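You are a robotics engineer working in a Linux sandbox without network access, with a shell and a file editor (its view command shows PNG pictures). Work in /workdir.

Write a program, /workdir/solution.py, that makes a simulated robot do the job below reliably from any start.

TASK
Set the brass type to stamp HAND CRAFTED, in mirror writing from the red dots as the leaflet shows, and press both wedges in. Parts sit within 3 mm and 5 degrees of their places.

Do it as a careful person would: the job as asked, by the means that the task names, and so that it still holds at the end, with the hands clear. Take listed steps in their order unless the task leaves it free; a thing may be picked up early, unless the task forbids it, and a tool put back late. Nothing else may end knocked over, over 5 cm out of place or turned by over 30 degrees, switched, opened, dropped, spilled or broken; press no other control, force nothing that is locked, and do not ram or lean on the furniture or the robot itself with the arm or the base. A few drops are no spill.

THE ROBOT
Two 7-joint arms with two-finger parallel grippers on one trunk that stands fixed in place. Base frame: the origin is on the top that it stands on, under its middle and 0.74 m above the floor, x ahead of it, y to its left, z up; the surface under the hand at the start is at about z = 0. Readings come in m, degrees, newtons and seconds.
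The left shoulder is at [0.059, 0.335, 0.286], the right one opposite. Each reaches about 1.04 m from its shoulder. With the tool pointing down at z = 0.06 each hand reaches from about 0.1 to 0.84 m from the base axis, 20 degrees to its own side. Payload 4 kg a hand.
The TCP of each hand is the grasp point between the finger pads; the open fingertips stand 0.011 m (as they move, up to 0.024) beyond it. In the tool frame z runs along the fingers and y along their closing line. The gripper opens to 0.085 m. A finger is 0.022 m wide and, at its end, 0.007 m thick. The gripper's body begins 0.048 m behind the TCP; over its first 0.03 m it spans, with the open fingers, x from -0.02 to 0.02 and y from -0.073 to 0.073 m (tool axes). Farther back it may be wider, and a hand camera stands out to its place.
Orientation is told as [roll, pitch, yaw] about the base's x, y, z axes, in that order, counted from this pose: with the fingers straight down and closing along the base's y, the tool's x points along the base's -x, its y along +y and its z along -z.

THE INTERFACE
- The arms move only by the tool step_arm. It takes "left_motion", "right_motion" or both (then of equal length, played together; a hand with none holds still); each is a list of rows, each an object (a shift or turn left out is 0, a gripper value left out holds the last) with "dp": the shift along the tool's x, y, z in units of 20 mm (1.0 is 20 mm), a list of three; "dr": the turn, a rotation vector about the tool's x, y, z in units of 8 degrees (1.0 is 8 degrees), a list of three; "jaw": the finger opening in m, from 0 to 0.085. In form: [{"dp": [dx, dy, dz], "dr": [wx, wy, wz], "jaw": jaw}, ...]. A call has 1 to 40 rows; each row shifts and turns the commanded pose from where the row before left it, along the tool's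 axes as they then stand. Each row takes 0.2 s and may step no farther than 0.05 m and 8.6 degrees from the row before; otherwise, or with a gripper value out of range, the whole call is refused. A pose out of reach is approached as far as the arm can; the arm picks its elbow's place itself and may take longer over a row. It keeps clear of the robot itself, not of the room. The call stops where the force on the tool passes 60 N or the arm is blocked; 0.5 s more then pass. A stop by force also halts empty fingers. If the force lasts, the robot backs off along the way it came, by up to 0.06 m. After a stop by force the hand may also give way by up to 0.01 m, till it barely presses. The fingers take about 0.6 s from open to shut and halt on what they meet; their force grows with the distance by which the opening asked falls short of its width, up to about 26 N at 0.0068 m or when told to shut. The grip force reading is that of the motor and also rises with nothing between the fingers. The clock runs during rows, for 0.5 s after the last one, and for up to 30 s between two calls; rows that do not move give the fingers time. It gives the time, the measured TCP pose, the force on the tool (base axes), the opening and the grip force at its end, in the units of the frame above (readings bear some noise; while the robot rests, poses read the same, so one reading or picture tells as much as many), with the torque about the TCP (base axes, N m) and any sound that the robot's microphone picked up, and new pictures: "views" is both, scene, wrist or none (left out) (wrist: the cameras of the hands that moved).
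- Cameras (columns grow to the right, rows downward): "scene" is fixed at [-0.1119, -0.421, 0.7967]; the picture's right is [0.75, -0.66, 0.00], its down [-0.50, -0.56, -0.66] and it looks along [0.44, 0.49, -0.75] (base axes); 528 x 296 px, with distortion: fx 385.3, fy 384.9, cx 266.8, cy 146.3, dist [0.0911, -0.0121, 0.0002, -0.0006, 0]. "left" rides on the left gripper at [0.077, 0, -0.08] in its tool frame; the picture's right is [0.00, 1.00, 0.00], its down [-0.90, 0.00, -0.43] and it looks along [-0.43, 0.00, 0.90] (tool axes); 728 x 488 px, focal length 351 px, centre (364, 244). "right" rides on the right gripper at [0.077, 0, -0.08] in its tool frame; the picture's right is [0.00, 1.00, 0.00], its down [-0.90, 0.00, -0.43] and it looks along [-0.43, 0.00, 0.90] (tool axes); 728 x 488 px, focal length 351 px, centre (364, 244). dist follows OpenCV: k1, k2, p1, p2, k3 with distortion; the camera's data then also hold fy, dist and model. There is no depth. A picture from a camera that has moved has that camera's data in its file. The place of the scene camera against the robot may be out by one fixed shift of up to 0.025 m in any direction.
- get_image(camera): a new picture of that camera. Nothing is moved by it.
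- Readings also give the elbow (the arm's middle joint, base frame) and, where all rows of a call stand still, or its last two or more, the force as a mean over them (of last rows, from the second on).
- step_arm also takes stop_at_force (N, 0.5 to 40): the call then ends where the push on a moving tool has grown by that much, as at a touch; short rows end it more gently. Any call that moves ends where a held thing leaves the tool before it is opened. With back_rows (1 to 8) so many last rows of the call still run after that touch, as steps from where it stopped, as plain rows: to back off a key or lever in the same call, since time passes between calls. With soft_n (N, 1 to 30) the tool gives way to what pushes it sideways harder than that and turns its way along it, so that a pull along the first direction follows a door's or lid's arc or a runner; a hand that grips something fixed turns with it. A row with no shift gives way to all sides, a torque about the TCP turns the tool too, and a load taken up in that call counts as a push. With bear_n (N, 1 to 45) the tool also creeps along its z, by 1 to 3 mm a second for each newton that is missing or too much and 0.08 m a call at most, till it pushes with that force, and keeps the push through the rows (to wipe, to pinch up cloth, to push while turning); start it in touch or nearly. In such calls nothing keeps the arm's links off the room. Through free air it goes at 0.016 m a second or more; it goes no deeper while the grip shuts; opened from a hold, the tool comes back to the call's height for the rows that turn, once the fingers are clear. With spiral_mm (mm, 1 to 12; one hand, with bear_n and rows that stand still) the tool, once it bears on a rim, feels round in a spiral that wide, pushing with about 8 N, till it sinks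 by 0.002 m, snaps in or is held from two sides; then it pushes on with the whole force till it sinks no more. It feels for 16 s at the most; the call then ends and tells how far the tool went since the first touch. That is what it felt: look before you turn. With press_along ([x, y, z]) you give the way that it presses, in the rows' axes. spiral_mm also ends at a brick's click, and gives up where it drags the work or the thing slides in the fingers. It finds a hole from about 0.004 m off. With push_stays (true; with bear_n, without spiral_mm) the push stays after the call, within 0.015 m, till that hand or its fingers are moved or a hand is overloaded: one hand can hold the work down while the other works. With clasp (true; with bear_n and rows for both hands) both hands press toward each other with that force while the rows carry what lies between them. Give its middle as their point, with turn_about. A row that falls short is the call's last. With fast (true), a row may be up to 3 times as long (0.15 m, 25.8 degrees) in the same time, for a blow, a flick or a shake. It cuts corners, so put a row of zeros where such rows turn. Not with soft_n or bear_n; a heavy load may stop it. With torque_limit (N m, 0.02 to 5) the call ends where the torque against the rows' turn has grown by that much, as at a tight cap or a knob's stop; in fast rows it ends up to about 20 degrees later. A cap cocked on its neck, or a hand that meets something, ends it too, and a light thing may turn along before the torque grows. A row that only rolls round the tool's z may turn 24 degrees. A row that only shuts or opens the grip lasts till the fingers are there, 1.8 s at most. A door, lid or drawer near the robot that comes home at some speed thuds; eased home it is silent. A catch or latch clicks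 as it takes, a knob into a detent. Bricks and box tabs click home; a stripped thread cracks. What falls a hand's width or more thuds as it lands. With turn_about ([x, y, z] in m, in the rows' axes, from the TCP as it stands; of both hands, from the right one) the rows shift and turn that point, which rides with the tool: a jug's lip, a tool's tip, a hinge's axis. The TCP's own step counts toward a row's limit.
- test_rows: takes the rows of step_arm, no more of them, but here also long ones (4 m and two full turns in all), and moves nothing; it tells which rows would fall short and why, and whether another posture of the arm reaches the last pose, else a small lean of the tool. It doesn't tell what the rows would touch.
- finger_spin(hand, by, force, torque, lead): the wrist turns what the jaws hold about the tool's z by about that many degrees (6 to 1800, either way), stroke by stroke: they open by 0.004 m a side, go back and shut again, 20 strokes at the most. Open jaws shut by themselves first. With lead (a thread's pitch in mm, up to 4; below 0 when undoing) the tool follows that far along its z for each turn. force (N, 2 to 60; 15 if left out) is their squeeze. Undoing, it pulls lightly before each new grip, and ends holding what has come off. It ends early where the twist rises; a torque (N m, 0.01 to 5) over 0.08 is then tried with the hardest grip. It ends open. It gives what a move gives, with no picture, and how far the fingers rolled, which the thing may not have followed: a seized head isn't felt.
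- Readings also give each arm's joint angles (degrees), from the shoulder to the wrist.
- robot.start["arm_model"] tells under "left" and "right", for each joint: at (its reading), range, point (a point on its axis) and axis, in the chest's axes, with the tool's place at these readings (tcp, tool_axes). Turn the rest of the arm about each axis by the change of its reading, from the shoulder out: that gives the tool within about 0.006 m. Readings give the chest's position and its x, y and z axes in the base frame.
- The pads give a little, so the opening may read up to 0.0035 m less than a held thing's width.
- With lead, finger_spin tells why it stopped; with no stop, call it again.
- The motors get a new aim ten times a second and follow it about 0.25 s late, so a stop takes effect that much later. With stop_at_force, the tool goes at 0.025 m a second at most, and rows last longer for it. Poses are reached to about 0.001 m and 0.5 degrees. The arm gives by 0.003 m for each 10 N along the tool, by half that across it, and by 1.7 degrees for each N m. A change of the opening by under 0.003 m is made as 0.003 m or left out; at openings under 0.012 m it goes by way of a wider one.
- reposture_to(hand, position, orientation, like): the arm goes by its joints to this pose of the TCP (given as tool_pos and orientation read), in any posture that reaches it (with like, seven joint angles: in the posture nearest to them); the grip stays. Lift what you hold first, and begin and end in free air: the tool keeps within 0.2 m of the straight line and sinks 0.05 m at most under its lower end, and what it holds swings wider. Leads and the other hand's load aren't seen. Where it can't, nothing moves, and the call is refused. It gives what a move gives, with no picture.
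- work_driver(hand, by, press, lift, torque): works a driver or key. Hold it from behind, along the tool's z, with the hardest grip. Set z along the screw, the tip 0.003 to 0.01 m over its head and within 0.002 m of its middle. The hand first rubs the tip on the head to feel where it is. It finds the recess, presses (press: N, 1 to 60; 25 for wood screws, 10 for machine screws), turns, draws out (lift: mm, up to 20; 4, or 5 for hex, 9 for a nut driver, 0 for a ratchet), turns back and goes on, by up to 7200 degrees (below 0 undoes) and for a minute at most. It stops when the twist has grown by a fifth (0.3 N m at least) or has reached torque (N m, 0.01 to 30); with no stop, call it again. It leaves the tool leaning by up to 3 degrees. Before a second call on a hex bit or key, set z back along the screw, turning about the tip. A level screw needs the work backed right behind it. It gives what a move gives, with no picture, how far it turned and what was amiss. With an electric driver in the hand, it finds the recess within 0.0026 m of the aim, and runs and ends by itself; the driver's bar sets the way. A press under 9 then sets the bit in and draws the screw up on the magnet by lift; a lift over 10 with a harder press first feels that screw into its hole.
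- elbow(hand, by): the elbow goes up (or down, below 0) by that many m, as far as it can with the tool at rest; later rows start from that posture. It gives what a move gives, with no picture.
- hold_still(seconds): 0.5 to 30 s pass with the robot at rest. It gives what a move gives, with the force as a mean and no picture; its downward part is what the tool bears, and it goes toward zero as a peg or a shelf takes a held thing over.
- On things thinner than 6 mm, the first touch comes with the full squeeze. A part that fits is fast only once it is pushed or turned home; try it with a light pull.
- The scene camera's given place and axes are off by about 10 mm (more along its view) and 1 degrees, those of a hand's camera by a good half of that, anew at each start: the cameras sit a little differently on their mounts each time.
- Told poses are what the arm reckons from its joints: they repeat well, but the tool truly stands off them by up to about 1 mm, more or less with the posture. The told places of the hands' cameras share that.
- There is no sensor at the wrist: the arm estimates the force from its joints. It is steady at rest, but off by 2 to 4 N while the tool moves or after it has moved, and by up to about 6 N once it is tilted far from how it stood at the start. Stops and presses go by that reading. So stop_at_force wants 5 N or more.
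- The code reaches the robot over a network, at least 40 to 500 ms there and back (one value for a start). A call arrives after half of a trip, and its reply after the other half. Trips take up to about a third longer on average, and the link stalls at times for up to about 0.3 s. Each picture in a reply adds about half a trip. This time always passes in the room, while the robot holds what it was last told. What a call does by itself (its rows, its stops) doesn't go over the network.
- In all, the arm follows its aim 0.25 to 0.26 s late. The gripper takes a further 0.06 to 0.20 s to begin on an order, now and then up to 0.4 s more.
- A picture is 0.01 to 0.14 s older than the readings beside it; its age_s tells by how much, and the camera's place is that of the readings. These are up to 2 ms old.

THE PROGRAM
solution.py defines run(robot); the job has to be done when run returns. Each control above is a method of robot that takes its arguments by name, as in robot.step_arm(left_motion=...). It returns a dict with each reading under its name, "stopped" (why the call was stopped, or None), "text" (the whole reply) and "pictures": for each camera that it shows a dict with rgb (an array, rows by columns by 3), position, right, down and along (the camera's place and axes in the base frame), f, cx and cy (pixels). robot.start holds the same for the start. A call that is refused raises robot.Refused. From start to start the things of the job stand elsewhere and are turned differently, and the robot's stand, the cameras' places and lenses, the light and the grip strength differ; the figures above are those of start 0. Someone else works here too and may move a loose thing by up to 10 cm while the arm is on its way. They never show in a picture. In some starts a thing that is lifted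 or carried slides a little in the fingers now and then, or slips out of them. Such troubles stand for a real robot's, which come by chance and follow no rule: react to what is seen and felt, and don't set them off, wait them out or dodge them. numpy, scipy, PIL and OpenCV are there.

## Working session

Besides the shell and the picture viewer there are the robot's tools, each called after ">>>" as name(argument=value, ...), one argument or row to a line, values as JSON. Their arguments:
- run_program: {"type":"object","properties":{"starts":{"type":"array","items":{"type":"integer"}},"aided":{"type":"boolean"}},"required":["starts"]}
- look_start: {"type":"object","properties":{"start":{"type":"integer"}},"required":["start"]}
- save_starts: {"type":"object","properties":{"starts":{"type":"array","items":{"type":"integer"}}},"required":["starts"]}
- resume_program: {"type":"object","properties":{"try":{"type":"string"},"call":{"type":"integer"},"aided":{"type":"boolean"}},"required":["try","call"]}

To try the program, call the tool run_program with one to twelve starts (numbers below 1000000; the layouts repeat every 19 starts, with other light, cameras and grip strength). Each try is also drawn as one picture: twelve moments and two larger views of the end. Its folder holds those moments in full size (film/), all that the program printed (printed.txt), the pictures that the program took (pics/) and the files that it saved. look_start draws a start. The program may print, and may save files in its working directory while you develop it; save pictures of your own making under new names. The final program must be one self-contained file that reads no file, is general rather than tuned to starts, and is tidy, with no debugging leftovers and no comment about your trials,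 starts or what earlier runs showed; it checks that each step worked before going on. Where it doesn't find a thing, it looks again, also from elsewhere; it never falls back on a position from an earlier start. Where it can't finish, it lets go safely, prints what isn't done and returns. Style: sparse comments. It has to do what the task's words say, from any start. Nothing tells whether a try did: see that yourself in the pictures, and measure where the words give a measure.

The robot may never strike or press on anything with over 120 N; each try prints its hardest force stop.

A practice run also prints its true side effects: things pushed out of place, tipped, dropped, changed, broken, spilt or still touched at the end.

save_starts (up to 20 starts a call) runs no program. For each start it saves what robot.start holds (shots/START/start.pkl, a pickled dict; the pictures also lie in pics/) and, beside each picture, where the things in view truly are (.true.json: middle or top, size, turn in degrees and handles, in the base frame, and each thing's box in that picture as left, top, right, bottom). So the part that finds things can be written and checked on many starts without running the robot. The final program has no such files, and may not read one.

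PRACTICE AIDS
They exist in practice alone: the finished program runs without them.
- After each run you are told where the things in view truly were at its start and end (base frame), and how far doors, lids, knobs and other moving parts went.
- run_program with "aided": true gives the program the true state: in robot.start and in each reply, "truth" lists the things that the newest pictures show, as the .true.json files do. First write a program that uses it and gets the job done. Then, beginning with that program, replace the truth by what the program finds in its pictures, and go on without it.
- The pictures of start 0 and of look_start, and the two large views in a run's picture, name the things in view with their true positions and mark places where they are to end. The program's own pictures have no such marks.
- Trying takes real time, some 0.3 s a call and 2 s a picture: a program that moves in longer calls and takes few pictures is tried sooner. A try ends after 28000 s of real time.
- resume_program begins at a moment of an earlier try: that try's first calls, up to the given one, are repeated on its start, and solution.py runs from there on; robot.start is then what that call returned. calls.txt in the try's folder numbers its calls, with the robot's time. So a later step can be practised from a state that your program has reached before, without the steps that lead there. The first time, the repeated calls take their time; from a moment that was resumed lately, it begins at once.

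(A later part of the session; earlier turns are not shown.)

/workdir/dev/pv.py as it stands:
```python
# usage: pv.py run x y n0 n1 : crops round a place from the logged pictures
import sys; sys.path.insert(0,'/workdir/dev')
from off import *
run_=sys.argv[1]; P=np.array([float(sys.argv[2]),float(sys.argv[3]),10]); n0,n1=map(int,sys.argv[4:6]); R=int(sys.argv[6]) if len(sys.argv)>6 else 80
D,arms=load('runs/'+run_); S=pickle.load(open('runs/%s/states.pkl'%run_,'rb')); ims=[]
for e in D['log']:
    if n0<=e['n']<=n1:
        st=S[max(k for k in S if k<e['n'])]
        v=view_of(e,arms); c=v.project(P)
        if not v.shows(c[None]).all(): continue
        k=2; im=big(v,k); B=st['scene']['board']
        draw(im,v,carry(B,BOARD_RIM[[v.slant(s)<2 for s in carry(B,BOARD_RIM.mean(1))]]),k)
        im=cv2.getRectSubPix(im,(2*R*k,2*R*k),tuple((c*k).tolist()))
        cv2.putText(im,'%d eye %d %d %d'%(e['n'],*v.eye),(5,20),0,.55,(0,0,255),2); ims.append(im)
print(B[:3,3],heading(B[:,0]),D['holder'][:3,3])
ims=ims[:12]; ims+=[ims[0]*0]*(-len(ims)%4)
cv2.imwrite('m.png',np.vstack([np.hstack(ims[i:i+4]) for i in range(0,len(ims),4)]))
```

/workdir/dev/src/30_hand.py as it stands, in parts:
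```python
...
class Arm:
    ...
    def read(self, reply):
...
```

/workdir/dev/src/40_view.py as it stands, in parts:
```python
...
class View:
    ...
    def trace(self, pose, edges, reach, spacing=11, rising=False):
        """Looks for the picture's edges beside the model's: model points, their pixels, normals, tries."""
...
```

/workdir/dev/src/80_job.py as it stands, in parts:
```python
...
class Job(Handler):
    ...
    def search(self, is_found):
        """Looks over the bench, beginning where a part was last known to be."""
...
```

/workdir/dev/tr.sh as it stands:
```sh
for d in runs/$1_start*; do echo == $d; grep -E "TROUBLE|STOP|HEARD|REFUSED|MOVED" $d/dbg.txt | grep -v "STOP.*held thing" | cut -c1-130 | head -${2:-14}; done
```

>>> run_program(
  starts=[22,34,35,36,37,52],
  aided=true,
)

```text
start 22: the program ran to its end; ended at 1008 s after 518 calls; force stops 0; side effects: none; picture: runs/022_start22/film.png
truly, at the start (base frame, m): diamond type block middle [0.342, 0.36, 0.023], turned -56.0 degrees; letter h type block middle [0.273, -0.227, 0.023], turned -138.0 degrees; letter a type block middle [0.193, 0.07, 0.023], turned 47.0 degrees; letter n type block middle [0.293, -0.025, 0.023], turned 62.0 degrees; letter d type block middle [0.155, 0.031, 0.023], turned 73.0 degrees; diamond type block middle [0.252, 0.391, 0.023], turned -137.0 degrees; letter c type block middle [0.289, 0.374, 0.023], turned 73.0 degrees; letter r type block middle [0.129, -0.047, 0.011], turned 102.0 degrees; letter a type block middle [0.354, 0.181, 0.023], turned 104.0 degrees; letter f type block middle [0.359, 0.058, 0.023], turned -127.0 degrees; letter t type block middle [0.117, 0.083, 0.006], turned -167.0 degrees; letter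 e type block middle [0.346, -0.089, 0.023], turned 127.0 degrees; letter d type block middle [0.189, 0.202, 0.023], turned -109.0 degrees; locking wedge middle [0.192, 0.019, 0.018], turned -177.0 degrees; locking wedge middle [0.279, 0.239, 0.018], turned 53.0 degrees; type leaflet middle [0.559, 0.027, 0.133], turned -93.0 degrees
truly, at the end (base frame, m): diamond type block middle [0.302, 0.022, 0.034], turned -90.0 degrees; letter h type block middle [0.302, 0.038, 0.034], turned -90.0 degrees; letter a type block middle [0.302, 0.051, 0.034], turned -90.0 degrees; letter n type block middle [0.302, 0.065, 0.034], turned 90.0 degrees; letter d type block middle [0.302, 0.078, 0.034], turned -90.0 degrees; diamond type block middle [0.302, 0.094, 0.034], turned 90.0 degrees; letter c type block middle [0.258, 0.019, 0.034], turned -90.0 degrees; letter r type block middle [0.258, 0.032, 0.034], turned -90.0 degrees; letter a type block middle [0.258, 0.046, 0.034], turned -90.0 degrees; letter f type block middle [0.258, 0.059, 0.034], turned -90.0 degrees; letter t type block middle [0.258, 0.071, 0.034], turned -90.0 degrees; letter e type block middle [0.258, 0.084, 0.034], turned -90.0 degrees; letter d type block middle [0.258, 0.097, 0.034], turned -90.0 degrees; locking wedge middle [0.302, 0.111, 0.033], turned 90.0 degrees; locking wedge middle [0.258, 0.111, 0.033], turned -90.0 degrees; letter b type block middle [0.24, 0.332, 0.023], turned -90.0 degrees
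Both rows are set and wedged.

start 34: the program ran to its end; ended at 811 s after 411 calls; force stops 0; side effects: none; picture: runs/022_start34/film.png
truly, at the start (base frame, m): diamond type block middle [0.275, 0.153, 0.023], turned 78.0 degrees; letter h type block middle [0.259, -0.332, 0.023], turned -95.0 degrees; letter a type block middle [0.291, -0.199, 0.023], turned 165.0 degrees; letter n type block middle [0.278, -0.168, 0.023], turned 67.0 degrees; letter d type block middle [0.315, 0.008, 0.023], turned -17.0 degrees; diamond type block middle [0.267, 0.095, 0.023], turned -126.0 degrees; letter c type block middle [0.436, 0.269, 0.023], turned -144.0 degrees; letter r type block middle [0.293, -0.1, 0.023], turned 178.0 degrees; letter a type block middle [0.257, 0.059, 0.023], turned 160.0 degrees; letter f type block middle [0.465, -0.227, 0.023], turned 74.0 degrees; letter t type block middle [0.28, -0.261, 0.023], turned 40.0 degrees; letter e type block middle [0.362, 0.073, 0.023], turned 19.0 degrees; letter d type block middle [0.417, -0.258, 0.023], turned -174.0 degrees; locking wedge middle [0.213, 0.068, 0.006], turned -32.0 degrees; locking wedge middle [0.332, -0.4, 0.018], turned 79.0 degrees; letter p type block middle [0.34, -0.256, 0.023], turned -90.0 degrees
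truly, at the end (base frame, m): diamond type block middle [0.403, -0.056, 0.034], turned 90.0 degrees; letter h type block middle [0.403, -0.112, 0.034], turned -90.0 degrees; letter a type block middle [0.403, -0.099, 0.034], turned -90.0 degrees; letter n type block middle [0.403, -0.085, 0.034], turned 90.0 degrees; letter d type block middle [0.403, -0.072, 0.034], turned -90.0 degrees; diamond type block middle [0.403, -0.128, 0.034], turned -90.0 degrees; letter c type block middle [0.359, -0.131, 0.034], turned -90.0 degrees; letter r type block middle [0.359, -0.117, 0.034], turned -90.0 degrees; letter a type block middle [0.359, -0.103, 0.034], turned -90.0 degrees; letter f type block middle [0.359, -0.091, 0.034], turned -90.0 degrees; letter t type block middle [0.359, -0.078, 0.034], turned -90.0 degrees; letter e type block middle [0.359, -0.066, 0.034], turned -90.0 degrees; letter d type block middle [0.359, -0.053, 0.034], turned -90.0 degrees; locking wedge middle [0.403, -0.039, 0.033], turned -90.0 degrees; locking wedge middle [0.359, -0.039, 0.033], turned 90.0 degrees; letter p type block middle [0.34, -0.256, 0.023], turned -90.0 degrees
Both rows are set and wedged.

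start 35: the program ran to its end; ended at 750 s after 419 calls; force stops 0; side effects: none; picture: runs/022_start35/film.png
truly, at the start (base frame, m): diamond type block middle [0.326, 0.311, 0.023], turned 126.0 degrees; letter h type block middle [0.403, 0.013, 0.023], turned -95.0 degrees; letter a type block middle [0.338, 0.085, 0.023], turned -104.0 degrees; letter n type block middle [0.239, -0.244, 0.023], turned 117.0 degrees; letter d type block middle [0.227, 0.021, 0.023], turned 84.0 degrees; diamond type block middle [0.249, 0.248, 0.023], turned -24.0 degrees; letter c type block middle [0.385, 0.234, 0.023], turned 39.0 degrees; letter r type block middle [0.249, -0.2, 0.023], turned 144.0 degrees; letter a type block middle [0.192, 0.065, 0.023], turned 176.0 degrees; letter f type block middle [0.246, -0.312, 0.023], turned -105.0 degrees; letter t type block middle [0.358, -0.333, 0.023], turned -104.0 degrees; letter e type block middle [0.209, -0.165, 0.023], turned -160.0 degrees; letter d type block middle [0.227, -0.05, 0.023], turned -102.0 degrees; locking wedge middle [0.259, 0.036, 0.018], turned -157.0 degrees; locking wedge middle [0.192, -0.121, 0.018], turned -172.0 degrees; type leaflet middle [0.612, -0.069, 0.133], turned -90.0 degrees
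truly, at the end (base frame, m): diamond type block middle [0.353, -0.006, 0.034], turned 90.0 degrees; letter h type block middle [0.352, -0.063, 0.034], turned -90.0 degrees; letter a type block middle [0.352, -0.049, 0.034], turned -90.0 degrees; letter n type block middle [0.353, -0.036, 0.034], turned 90.0 degrees; letter d type block middle [0.308, -0.003, 0.034], turned -90.0 degrees; diamond type block middle [0.352, -0.079, 0.034], turned -90.0 degrees; letter c type block middle [0.308, -0.081, 0.034], turned -90.0 degrees; letter r type block middle [0.309, -0.068, 0.034], turned -90.0 degrees; letter a type block middle [0.308, -0.054, 0.034], turned -90.0 degrees; letter f type block middle [0.308, -0.041, 0.034], turned -90.0 degrees; letter t type block middle [0.309, -0.029, 0.034], turned -90.0 degrees; letter e type block middle [0.308, -0.016, 0.034], turned -90.0 degrees; letter d type block middle [0.352, -0.023, 0.034], turned -90.0 degrees; locking wedge middle [0.352, 0.011, 0.033], turned -90.0 degrees; locking wedge middle [0.308, 0.011, 0.033], turned 90.0 degrees; letter b type block middle [0.29, 0.232, 0.023], turned -90.0 degrees
Both rows are set and wedged.

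start 36: the program ran to its end; ended at 896 s after 447 calls; force stops 0; side effects: none; picture: runs/022_start36/film.png
truly, at the start (base frame, m): diamond type block middle [0.295, 0.456, 0.023], turned -40.0 degrees; letter h type block middle [0.212, 0.068, 0.023], turned -64.0 degrees; letter a type block middle [0.418, 0.098, 0.023], turned 175.0 degrees; letter n type block middle [0.171, 0.051, 0.011], turned 26.0 degrees; letter d type block middle [0.215, 0.023, 0.023], turned -173.0 degrees; diamond type block middle [0.302, 0.316, 0.023], turned -170.0 degrees; letter c type block middle [0.234, 0.415, 0.023], turned 26.0 degrees; letter r type block middle [0.413, -0.015, 0.023], turned -165.0 degrees; letter a type block middle [0.401, 0.176, 0.023], turned 167.0 degrees; letter f type block middle [0.174, 0.155, 0.011], turned 30.0 degrees; letter t type block middle [0.359, -0.195, 0.023], turned 101.0 degrees; letter e type block middle [0.178, -0.109, 0.011], turned -46.0 degrees; letter d type block middle [0.215, -0.053, 0.023], turned -10.0 degrees; locking wedge middle [0.371, -0.127, 0.018], turned 173.0 degrees; locking wedge middle [0.304, -0.183, 0.018], turned -36.0 degrees; letter o type block middle [0.29, -0.008, 0.023], turned -90.0 degrees
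truly, at the end (base frame, m): diamond type block middle [0.352, 0.144, 0.034], turned -90.0 degrees; letter h type block middle [0.352, 0.088, 0.034], turned -90.0 degrees; letter a type block middle [0.352, 0.101, 0.034], turned -90.0 degrees; letter n type block middle [0.352, 0.115, 0.034], turned 90.0 degrees; letter d type block middle [0.353, 0.128, 0.034], turned -90.0 degrees; diamond type block middle [0.352, 0.072, 0.034], turned 90.0 degrees; letter c type block middle [0.308, 0.069, 0.034], turned -90.0 degrees; letter r type block middle [0.309, 0.082, 0.034], turned -90.0 degrees; letter a type block middle [0.308, 0.096, 0.034], turned -90.0 degrees; letter f type block middle [0.309, 0.109, 0.034], turned -90.0 degrees; letter t type block middle [0.308, 0.121, 0.034], turned -90.0 degrees; letter e type block middle [0.309, 0.134, 0.034], turned -90.0 degrees; letter d type block middle [0.308, 0.155, 0.034], turned -90.0 degrees; locking wedge middle [0.352, 0.161, 0.033], turned 90.0 degrees; locking wedge middle [0.314, 0.215, 0.018], turned -137.0 degrees; letter b type block middle [0.29, 0.382, 0.023], turned -90.0 degrees
Both rows are set and wedged.

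start 37: the program ran to its end; ended at 1066 s after 501 calls; force stops 0; side effects: none; picture: runs/022_start37/film.png
truly, at the start (base frame, m): diamond type block middle [0.449, 0.173, 0.023], turned 178.0 degrees; letter h type block middle [0.465, -0.249, 0.023], turned 40.0 degrees; letter a type block middle [0.304, 0.025, 0.023], turned -97.0 degrees; letter n type block middle [0.218, -0.26, 0.011], turned 129.0 degrees; letter d type block middle [0.285, 0.087, 0.023], turned 116.0 degrees; diamond type block middle [0.309, 0.145, 0.023], turned 159.0 degrees; letter c type block middle [0.397, 0.23, 0.023], turned -74.0 degrees; letter r type block middle [0.226, -0.065, 0.011], turned -26.0 degrees; letter a type block middle [0.369, -0.196, 0.023], turned -81.0 degrees; letter f type block middle [0.208, -0.15, 0.011], turned -138.0 degrees; letter t type block middle [0.301, -0.322, 0.023], turned -13.0 degrees; letter e type block middle [0.288, -0.205, 0.023], turned 68.0 degrees; letter d type block middle [0.23, -0.007, 0.011], turned -170.0 degrees; locking wedge middle [0.408, -0.22, 0.018], turned -119.0 degrees; locking wedge middle [0.257, -0.189, 0.018], turned -90.0 degrees; letter b type block middle [0.34, 0.182, 0.023], turned -90.0 degrees
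truly, at the end (base frame, m): diamond type block middle [0.402, -0.056, 0.034], turned 90.0 degrees; letter h type block middle [0.402, -0.112, 0.034], turned -90.0 degrees; letter a type block middle [0.402, -0.098, 0.034], turned -90.0 degrees; letter n type block middle [0.402, -0.085, 0.034], turned 90.0 degrees; letter d type block middle [0.359, -0.053, 0.034], turned -90.0 degrees; diamond type block middle [0.402, -0.128, 0.034], turned 90.0 degrees; letter c type block middle [0.358, -0.131, 0.034], turned -90.0 degrees; letter r type block middle [0.358, -0.117, 0.034], turned -90.0 degrees; letter a type block middle [0.359, -0.103, 0.034], turned -90.0 degrees; letter f type block middle [0.358, -0.09, 0.034], turned -90.0 degrees; letter t type block middle [0.359, -0.078, 0.034], turned -90.0 degrees; letter e type block middle [0.359, -0.066, 0.034], turned -90.0 degrees; letter d type block middle [0.402, -0.072, 0.034], turned -90.0 degrees; locking wedge middle [0.402, -0.039, 0.033], turned 89.0 degrees; locking wedge middle [0.358, -0.039, 0.033], turned -90.0 degrees; letter p type block middle [0.34, -0.256, 0.023], turned -90.0 degrees
Both rows are set and wedged.

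start 52: the program ran to its end; ended at 677 s after 390 calls; force stops 0; side effects: none; picture: runs/022_start52/film.png
truly, at the start (base frame, m): diamond type block middle [0.438, 0.199, 0.023], turned -2.0 degrees; letter h type block middle [0.423, -0.295, 0.023], turned -58.0 degrees; letter a type block middle [0.2, 0.063, 0.011], turned 24.0 degrees; letter n type block middle [0.332, -0.266, 0.023], turned 136.0 degrees; letter d type block middle [0.209, -0.113, 0.011], turned 157.0 degrees; diamond type block middle [0.251, 0.197, 0.023], turned 136.0 degrees; letter c type block middle [0.404, 0.226, 0.023], turned -84.0 degrees; letter r type block middle [0.48, -0.221, 0.023], turned -59.0 degrees; letter a type block middle [0.443, 0.105, 0.023], turned -54.0 degrees; letter f type block middle [0.274, 0.089, 0.023], turned -135.0 degrees; letter t type block middle [0.431, -0.071, 0.023], turned -178.0 degrees; letter e type block middle [0.4, 0.176, 0.023], turned -103.0 degrees; letter d type block middle [0.39, 0.13, 0.023], turned 93.0 degrees; locking wedge middle [0.313, 0.005, 0.018], turned 6.0 degrees; locking wedge middle [0.294, 0.161, 0.018], turned 58.0 degrees; letter b type block middle [0.34, 0.282, 0.023], turned -90.0 degrees
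truly, at the end (base frame, m): diamond type block middle [0.403, -0.028, 0.034], turned -90.0 degrees; letter h type block middle [0.402, -0.012, 0.034], turned -90.0 degrees; letter a type block middle [0.358, -0.004, 0.034], turned -90.0 degrees; letter n type block middle [0.402, 0.015, 0.034], turned 90.0 degrees; letter d type block middle [0.359, 0.047, 0.034], turned -90.0 degrees; diamond type block middle [0.403, 0.044, 0.034], turned 90.0 degrees; letter c type block middle [0.359, -0.031, 0.034], turned -90.0 degrees; letter r type block middle [0.358, -0.017, 0.034], turned -90.0 degrees; letter a type block middle [0.403, 0.001, 0.034], turned -90.0 degrees; letter f type block middle [0.359, 0.009, 0.034], turned -90.0 degrees; letter t type block middle [0.359, 0.021, 0.034], turned -90.0 degrees; letter e type block middle [0.358, 0.034, 0.034], turned -90.0 degrees; letter d type block middle [0.403, 0.028, 0.034], turned -90.0 degrees; locking wedge middle [0.402, 0.061, 0.033], turned -90.0 degrees; locking wedge middle [0.358, 0.061, 0.033], turned 90.0 degrees; letter p type block middle [0.34, -0.156, 0.023], turned -90.0 degrees
Both rows are set and wedged.
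```

```bash
cd /workdir; tail -45 runs/022_start36/dbg.txt | cut -c1-200; tail -48 runs/022_start36/trace.txt | cut -c1-230; sh dev/tr.sh 022
```

```text
346 holder [-0.2 -0.   0. ] 0.83
346 set T 0.96 [ 0.  -0.3  0. ] 0.3
346 ---- t 701.1 [7, 5] 1 cpu 42
350 inspected E ('E', array([ 178.2, -108.7,   11. ]), array([0., 0., 1.]), 0.98)
360 grip E [0.8 0.1 0. ] 0.8
360 holder [-0.4  0.7  0. ] 0.9
362 down -0.2 [-3.2  1.   6. ]
364 slid -0.8 [-0.8  3.5 -0.4]
368 holder [-0.2 -0.2  0. ] 0.92
368 set E 0.97 [ 0.8 -0.   0. ] 0.7
368 ---- t 740.7 [7, 6] 1 cpu 43
371 inspected D ('D', array([215.1, -52.4,  23. ]), array([0., 0., 1.]), 0.98)
381 grip D [ 0.6 -0.1  0. ] 0.75
381 holder [ 0.4 -0.1  0. ] 0.96
383 down -0.1 [-2.7  1.9  7.5]
386 slid -1.4 [0.2 9.  0.7]
390 holder [-0.2  0.1  0. ] 0.94
390 set D 0.98 [ 1.  -0.4  0. ] 0.0
390 ---- t 780.8 [7, 7] 1 cpu 44
394 study wedge [ 304.4 -183.5   18. ] [-0.8  0.6  0. ] fit 0.76 0.53
394 inspected wedge ('wedge', array([ 304.4, -183.5,   18. ]), array([-0.8,  0.6,  0. ]), 0.76)
410 ---- t 822.4 [7, 7] 1 cpu 48
413 study wedge [389.4  -4.1  22.5] [0. 0. 1.] fit 0.84 0.59
413 inspected wedge ('wedge', array([389.4,  -4.1,  22.5]), array([0., 0., 1.]), 0.84)
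420 grip wedge [-0.4 -0.   0. ] 0.6
420 holder [ 0.4 -0.7  0. ] 0.84
422 down 1.2 [-1.4  1.3  6.7]
426 holder [ 0.2 -0.3  0. ] 0.88
426 set wedge 0.79 [-0.3  0.1  1.2] 0.0
426 ---- t 851.1 [7, 8] 1 cpu 49
430 press 70.6 0.6 False
431 press 68.8 3.8 False
432 press 68.7 8.8 False
433 press 68.3 11.7 False
434 press 68.0 16.3 False
435 press 67.5 19.3 False
436 press 67.0 23.8 False
437 press 66.9 29.0 False
438 press 66.69999999999999 33.7 False
439 press 66.5 38.8 False
440 press 60.900000000000006 28.5 False
441 press 60.199999999999996 31.8 False
442 press 59.9 36.8 False
443 press 59.7 42.1 False
446 holder [ 0.  -0.1  0. ] 0.79
400 805.5 repo r [ 312.9 -144.4   90.8] [ -6 -21 -40] q [ 53  28  -4 125  35  42  53] o 16.0 F [-1  2  0] | locking  [-2.  0. 27.] t83  
401 807.8 repo r [ 335.2 -114.4   89.5] [-10  -7 -48] q [ 42  31  -3 113  12  47  78] o 16.0 F [-2  2  1] | locking  [-2. -0. 27.] t70  
402 810.0 repo r [357.5 -85.   88.8] [-13  13 -57] q [ 28  37  -2 103 -14  54 104] o 16.0 F [1 1 1] | locking  [-2. -0. 27.] t50  
403 812.2 repo r [379.3 -54.9  88.8] [-13  38 -63] q [ 15  45  -3  99 -36  63 128] o 16.0 F [1 2 0] | locking  [-2.  0. 26.] t25  
404 814.5 repo r [401.5 -24.4  88.2] [  0  62 -60] q [  6  57  -3  98 -57  72 154] o 16.0 F [1 3 0] | locking  [-3. -0. 27.] t0  
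405 815.7 step r [402.  -24.1  57.9] [  0  62 -60] q [  6  61  -4  97 -57  70 157] o 16.0 F [2 3 2] | locking  [-2. -0. 28.] t0  
406 817.5 step r [400.9 -24.   37.1] [  0  62 -60] q [  6  63  -4  96 -57  69 158] o 16.0 F [0 4 3] | locking  [-2. -0. 28.] t0  
407 818.7 step r [401.1 -24.1  37. ] [  0  62 -59] q [  6  64  -4  96 -57  69 158] o 16.0 F [-1  3  8] | locking  [-2. -0. 28.] t0  
408 819.8 step r [401.2 -24.2  37. ] [  0  62 -60] q [  6  64  -4  96 -57  69 158] o 16.0 F [2 4 2] | locking  [-2. -0. 28.] t0  
409 821.0 step r [401.2 -24.3  37. ] [  0  62 -60] q [  6  64  -4  96 -57  69 158] o 22.8 F [2 3 1]   
410 822.4 step r [401.7 -24.3  88.4] [  0  62 -60] q [  6  57  -3  98 -56  72 154] o 22.8 F [2 4 0]   
411 827.7 repo r [389.1  -3.5  94.8] [  0   0 -59] q [ 44  35  -1 100   0  44  76] o 22.8 F [0 2 0]   
412 828.9 step r [388.9  -3.6  94.6] [  0   0 -59] q [ 44  36  -1 100   0  44  76] o 39.9 F [0 2 0]   
413 829.8 step r [388.9  -3.6  94.6] [  0   0 -59] q [ 44  36  -1 100   0  44  76] o 39.9 F [0 2 0]   
414 831.5 step r [386.3   1.5  98.2] [  0   0 -60] q [ 45  35   0 100   0  45  75] o 39.9 F [0 1 0]   
415 832.7 step r [386.3   1.4  97.9] [  0   0 -60] q [ 45  35   0 100   0  45  75] o 28.1 F [0 1 0]   
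416 835.6 step r [386.2   1.2  47.9] [  0   0 -60] q [ 45  40  -1 102   0  38  74] o 28.1 F [0 3 3]   
417 837.0 step r [386.3   1.3  48.1] [  0   0 -60] q [ 45  40  -1 102   0  38  74] o 16.0 F [0 3 3] | locking  [-6. -0. 26.] t0  
418 838.4 step r [386.4   1.3  98. ] [  0   0 -60] q [ 44  35  -1 100   1  45  74] o 16.0 F [1 1 2] | locking  [-7. -1. 26.] t0  
419 841.9 repo r [307.4 168.   98.3] [  0   0 -90] q [63 45 -1 79  1 56 26] o 16.0 F [1 3 1] | locking  [-7. -0. 25.] t0  
420 842.9 step r [307.6 167.7  98.5] [  0   0 -90] q [63 45 -1 79  1 56 26] o 16.0 F [1 3 1] | locking  [-7. -1. 26.] t0  
421 844.2 step r [308.7 166.7  89.2] [  0   0 -90] q [63 46 -1 80  1 55 26] o 16.0 F [0 2 2] | locking  [-7. -1. 26.] t0  
422 846.4 step r [308.8 167.8  60.4] [  0   0 -90] q [63 48 -1 81  1 51 26] o 16.0 F [-1  1  7] | locking  [-7. -1. 26.] t0  
423 847.6 step r [308.8 167.8  60.4] [  0   0 -90] q [63 48 -1 81  1 51 26] o 16.0 F [-1  1  3] | locking  [-7. -1. 25.] t0  
424 848.8 step r [308.8 167.7  60.3] [  0   0 -90] q [63 48 -1 81  1 51 26] o 22.8 F [-1  1  2]   
425 850.1 step r [307.8 167.3  98.7] [  0   0 -90] q [62 45 -2 80  1 56 26] o 22.8 F [0 3 1]   
426 851.1 step r [307.7 167.2  98.3] [  0   0 -90] q [62 45 -2 80  1 56 26] o 22.8 F [0 3 0]   
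427 856.8 repo r [308.1 164.1  86. ] [0 0 0] q [ 62  45  -2  81   2  54 115] o 22.8 F [0 2 2]   
428 858.0 step r [308.1 164.1  86.2] [0 0 0] q [ 62  45  -2  81   2  54 115] o 0.0 F [0 2 2]   
429 859.4 step r [308.3 164.3  73.6] [0 0 0] q [ 62  46  -2  82   2  52 115] o 0.0 F [0 1 3] | locking  [ 0. -3. 39.] t0  
430 861.2 step r [308.6 164.4  70.6] [0 0 0] q [ 62  47  -2  82   2  52 115] o 0.0 F [1 2 4] | locking  [ 1. -4. 36.] t0  
431 863.0 step r [308.3 165.   68.8] [0 0 0] q [ 62  47  -2  82   2  51 115] o 0.0 F [-1  1  7] | locking  [ 0. -4. 34.] t1  
432 864.7 step r [308.4 165.4  68.7] [0 0 0] q [ 62  47  -2  82   2  51 115] o 0.0 F [-1  1 12] | locking  [-1. -5. 35.] t2  
433 866.5 step r [308.7 165.9  68.3] [0 0 0] q [ 62  47  -2  82   2  51 115] o 0.0 F [-2  1 15] | locking  [-0. -5. 34.] t4  
434 868.3 step r [308.9 166.9  68. ] [0 0 0] q [ 62  47  -2  82   2  51 115] o 0.0 F [-3  0 19] | locking  [-0. -5. 34.] t6  
435 870.0 step r [309.  168.1  67.5] [1 0 0] q [ 62  47  -2  82   2  51 115] o 0.0 F [-3  0 22] | locking  [ 0. -7. 33.] t9  
436 871.8 step r [309.3 168.7  67. ] [1 0 0] q [ 62  47  -2  82   2  51 115] o 0.0 F [-4 -2 27] | locking  [ 0. -7. 33.] t9  
437 873.5 step r [309.3 168.9  66.9] [1 0 0] q [ 62  47  -2  82   2  51 115] o 0.0 F [-5 -4 32] | locking  [ 0. -7. 33.] t9  
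438 875.3 step r [309.3 168.9  66.7] [1 0 0] q [ 62  47  -3  82   2  50 115] o 0.0 F [-6 -4 37] | locking  [ 0. -7. 33.] t10  
439 877.1 step r [309.2 169.2  66.5] [1 0 0] q [ 62  47  -3  82   2  50 115] o 0.0 F [-6 -6 42] | locking  [ 0. -8. 32.] t10  
440 878.9 step r [309.7 176.7  60.9] [ 2 -1  0] q [ 62  48  -3  81   2  49 115] o 0.0 F [-1 10 31] | locking  [  1. -16.  26.] t18  
441 880.6 step r [310.  178.2  60.2] [ 2 -1  0] q [ 62  48  -3  81   2  49 115] o 0.0 F [-1 10 35] | locking  [  1. -17.  26.] t24  
442 882.4 step r [310.  178.4  59.9] [ 2 -1  0] q [ 62  48  -3  81   2  49 115] o 0.0 F [-2  9 40] | locking  [  1. -17.  25.] t25  
443 884.2 step r [309.9 178.7  59.7] [ 2 -1  0] q [ 62  48  -3  81   2  49 114] o 0.0 F [-3  7 45] | locking  [  1. -17.  25.] t27  
444 886.6 step r [308.9 163.8  83.3] [0 0 0] q [ 62  46  -2  81   2  53 115] o 0.0 F [0 1 0]   
445 888.0 step r [308.8 164.8  83.4] [0 0 0] q [ 62  46  -2  81   2  53 115] o 22.8 F [0 2 0]   
446 888.9 step r [308.8 164.8  83.5] [0 0 0] q [ 62  46  -2  81   2  53 115] o 22.8 F [0 2 0]   
447 895.8 repo r [ 379.7 -330.5  210.1] [  0   0 180] q [  0   9   1 117   0  54   1] o 22.8 F [0 2 1]   
== runs/022_start22
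162 TROUBLE the diamond slipped
== runs/022_start34
== runs/022_start35
== runs/022_start36
== runs/022_start37
67 TROUBLE the letter H slipped
115 TROUBLE the letter A was not where it had been seen
264 TROUBLE stopped (left hand): the held thing left the tool; the commanded pose is now the measured one
386 TROUBLE the letter T slipped
== runs/022_start52
```

```bash
cd /workdir; cat > dev/presses.py <<'E'
import re,glob,sys,numpy as np
for d in sorted(sum((glob.glob('runs/%s*'%a) for a in sys.argv[1:]),[])):
    try: L=open(d+'/dbg.txt').read().split('\n'); T={int(l.split()[0]):l for l in open(d+'/trace.txt') if l[0].isdigit()}
    except: continue
    groups=[]
    for l in L:
        w=l.split()
        if len(w)>2 and w[1]=='press':
            n=int(w[0])
            if not groups or groups[-1][-1][0]!=n-1: groups.append([])
            groups[-1].append((n,float(w[3]),w[4]=='True'))
    for g in groups:
        def P(n): return np.array(re.findall(r'\[([^\]]*)\]',T[n])[0].split(),float)
        def O(n): return re.findall(r'\[([^\]]*)\]',T[n])[1].split()
        def t(n): m=re.search(r'\| locking +\[([^\]]*)\] t(\d+)',T[n]); return m and m.group(2)
        k=next((i for i,x in enumerate(g) if x[2]),None); p0=P(g[0][0]-1)
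        last=g[(k or len(g))-1]
        print(d[5:],T[g[0][0]].split()[3],'yaw',O(g[0][0])[2],'at',p0[:2].round(),'snap after %4.1f N'%last[1] if k else 'NO SNAP %4.1f  '%last[1],'drift',(P(last[0])-p0)[:2].round(1),'tilts',' '.join(str(t(x[0])) for x in g))
E
python3 dev/presses.py 017 018 019 020 021 022; python3 dev/pv.py 022_start36 308 165 419 447 110
```

```text
017_start1 r yaw 90 at [352.  68.] snap after 14.6 N drift [0.4 0.5] tilts 0 0 1 1 1 1
017_start1 r yaw -90 at [308.  68.] snap after 15.6 N drift [0.2 1.1] tilts 0 0 0 1 1 1
017_start13 l yaw -90 at [302.  66.] snap after  9.7 N drift [ 0.6 -0.1] tilts 0 0 1 0 0
017_start13 r yaw -90 at [259.  67.] snap after 16.5 N drift [0.3 0.7] tilts 0 0 1 1 1 1
017_start6 l yaw 90 at [402. 119.] snap after 20.4 N drift [ 1.  -0.8] tilts 0 0 1 1 2 1
017_start6 r yaw -90 at [358. 117.] snap after 17.9 N drift [0.9 1.4] tilts 0 0 0 1 2 2 2
018_start21 r yaw -90 at [402. -32.] snap after  8.2 N drift [0.7 0.4] tilts 0 0 0 0 0 1
018_start21 r yaw -90 at [357. -33.] snap after  8.4 N drift [1.2 0.7] tilts 0 0 1 0 0 0
018_start24 r yaw 90 at [403.  68.] snap after 16.7 N drift [0.7 0.7] tilts 0 0 1 1 2 1 1
018_start24 l yaw -90 at [359.  67.] NO SNAP 22.1   drift [ 0.5 -0.1] tilts 0 0 0 0 0
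018_start27 l yaw -90 at [352. 118.] snap after 17.2 N drift [ 0.7 -0.6] tilts 0 0 1 1 0
018_start28 r yaw 90 at [302.  18.] NO SNAP 27.3   drift [1.  0.8] tilts 0 0 0 0 0 1
018_start28 r yaw -90 at [258.  19.] snap after  1.3 N drift [0.1 0.8] tilts 0 0 0 0 0 1
019_start19 r yaw -90 at [352.  18.] snap after 21.5 N drift [0.8 1.5] tilts 0 0 1 1 2 2
019_start19 l yaw 90 at [308.  17.] snap after 15.4 N drift [ 0.7 -0.2] tilts 0 0 1 1 1 1
019_start23 l yaw 90 at [353.  18.] snap after 14.5 N drift [ 0.5 -0.8] tilts 0 0 1 2 2 2
019_start23 l yaw 90 at [309.  17.] snap after  8.7 N drift [ 0.6 -0.5] tilts 0 0 1 0 0 0
019_start31 l yaw 90 at [352.  18.] snap after 14.0 N drift [ 1.3 -0.6] tilts 0 0 0 1 2 2
019_start31 r yaw -90 at [308.  17.] snap after 17.5 N drift [0.6 0.8] tilts 0 0 1 1 1
020_start26 r yaw -90 at [352.  17.] snap after 14.4 N drift [1.2 1.1] tilts 0 1 1 2 1 1
020_start26 r yaw -90 at [308.  17.] snap after 14.9 N drift [0.2 1.3] tilts 0 0 0 1 1 1
020_start27 l yaw -90 at [352. 118.] snap after 19.5 N drift [ 1.2 -0.8] tilts 0 0 1 2 1
020_start27 r yaw 90 at [308. 117.] snap after 13.8 N drift [0.2 0.7] tilts 0 0 1 1 1 1
020_start29 r yaw -90 at [302.  68.] NO SNAP 25.1   drift [0.7 1.1] tilts 0 0 0 0 0 1
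020_start29 r yaw -90 at [258.  68.] NO SNAP 26.9   drift [0.8 0.7] tilts 0 0 0 0 1 1
020_start30 l yaw 90 at [402.  68.] snap after 11.2 N drift [ 0.7 -0.3] tilts 0 0 1 0 1
020_start30 l yaw -90 at [358.  68.] snap after  7.4 N drift [ 1.  -0.7] tilts 0 1 1 0 0
020_start33 r yaw 90 at [403.  68.] snap after 14.4 N drift [0.6 0.7] tilts 0 0 1 2 2 2
021_start33 r yaw -90 at [359.  68.] snap after 20.4 N drift [1.3 0.8] tilts 0 1 1 1 3 1
022_start22 l yaw -90 at [303. 118.] snap after 20.9 N drift [ 0.7 -0.6] tilts 0 0 0 1 1
022_start22 l yaw -90 at [259. 118.] NO SNAP 26.6   drift [ 0.5 -0.3] tilts 0 0 0 0 0
022_start34 r yaw -90 at [402. -32.] snap after  7.3 N drift [0.7 0.8] tilts 0 0 0 0 0 1
022_start34 r yaw 90 at [358. -32.] snap after 15.4 N drift [0.8 1. ] tilts 0 0 1 1 1 1
022_start35 l yaw -90 at [353.  17.] snap after  2.8 N drift [ 0.5 -0.4] tilts 0 0 0 0 0 1
022_start35 l yaw 89 at [309.  16.] NO SNAP 23.4   drift [ 0.4 -0.1] tilts 0 0 0 0 0
022_start36 r yaw 90 at [353. 168.] snap after 18.4 N drift [0.6 1. ] tilts 0 0 1 1 2 1
022_start36 r yaw 0 at [308. 164.] NO SNAP 42.1   drift [ 1.6 14.4] tilts 0 1 2 4 6 9 9 9 10 10 18 24 25 27
022_start37 r yaw 89 at [404. -32.] snap after 11.9 N drift [0.2 0.5] tilts 0 0 1 2 1 1
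022_start37 r yaw -90 at [358. -32.] snap after 16.6 N drift [0.9 0.9] tilts 0 1 1 1 1 1
022_start52 r yaw -90 at [402.  67.] snap after 13.4 N drift [0.5 0.8] tilts 0 0 0 1 1 1
022_start52 l yaw 90 at [359.  68.] NO SNAP 25.8   drift [ 0.4 -0.2] tilts 0 0 0 0 0 1
[329.78 114.9   12.  ] -89.91310263551645 [330.68 114.11  32.  ]
```

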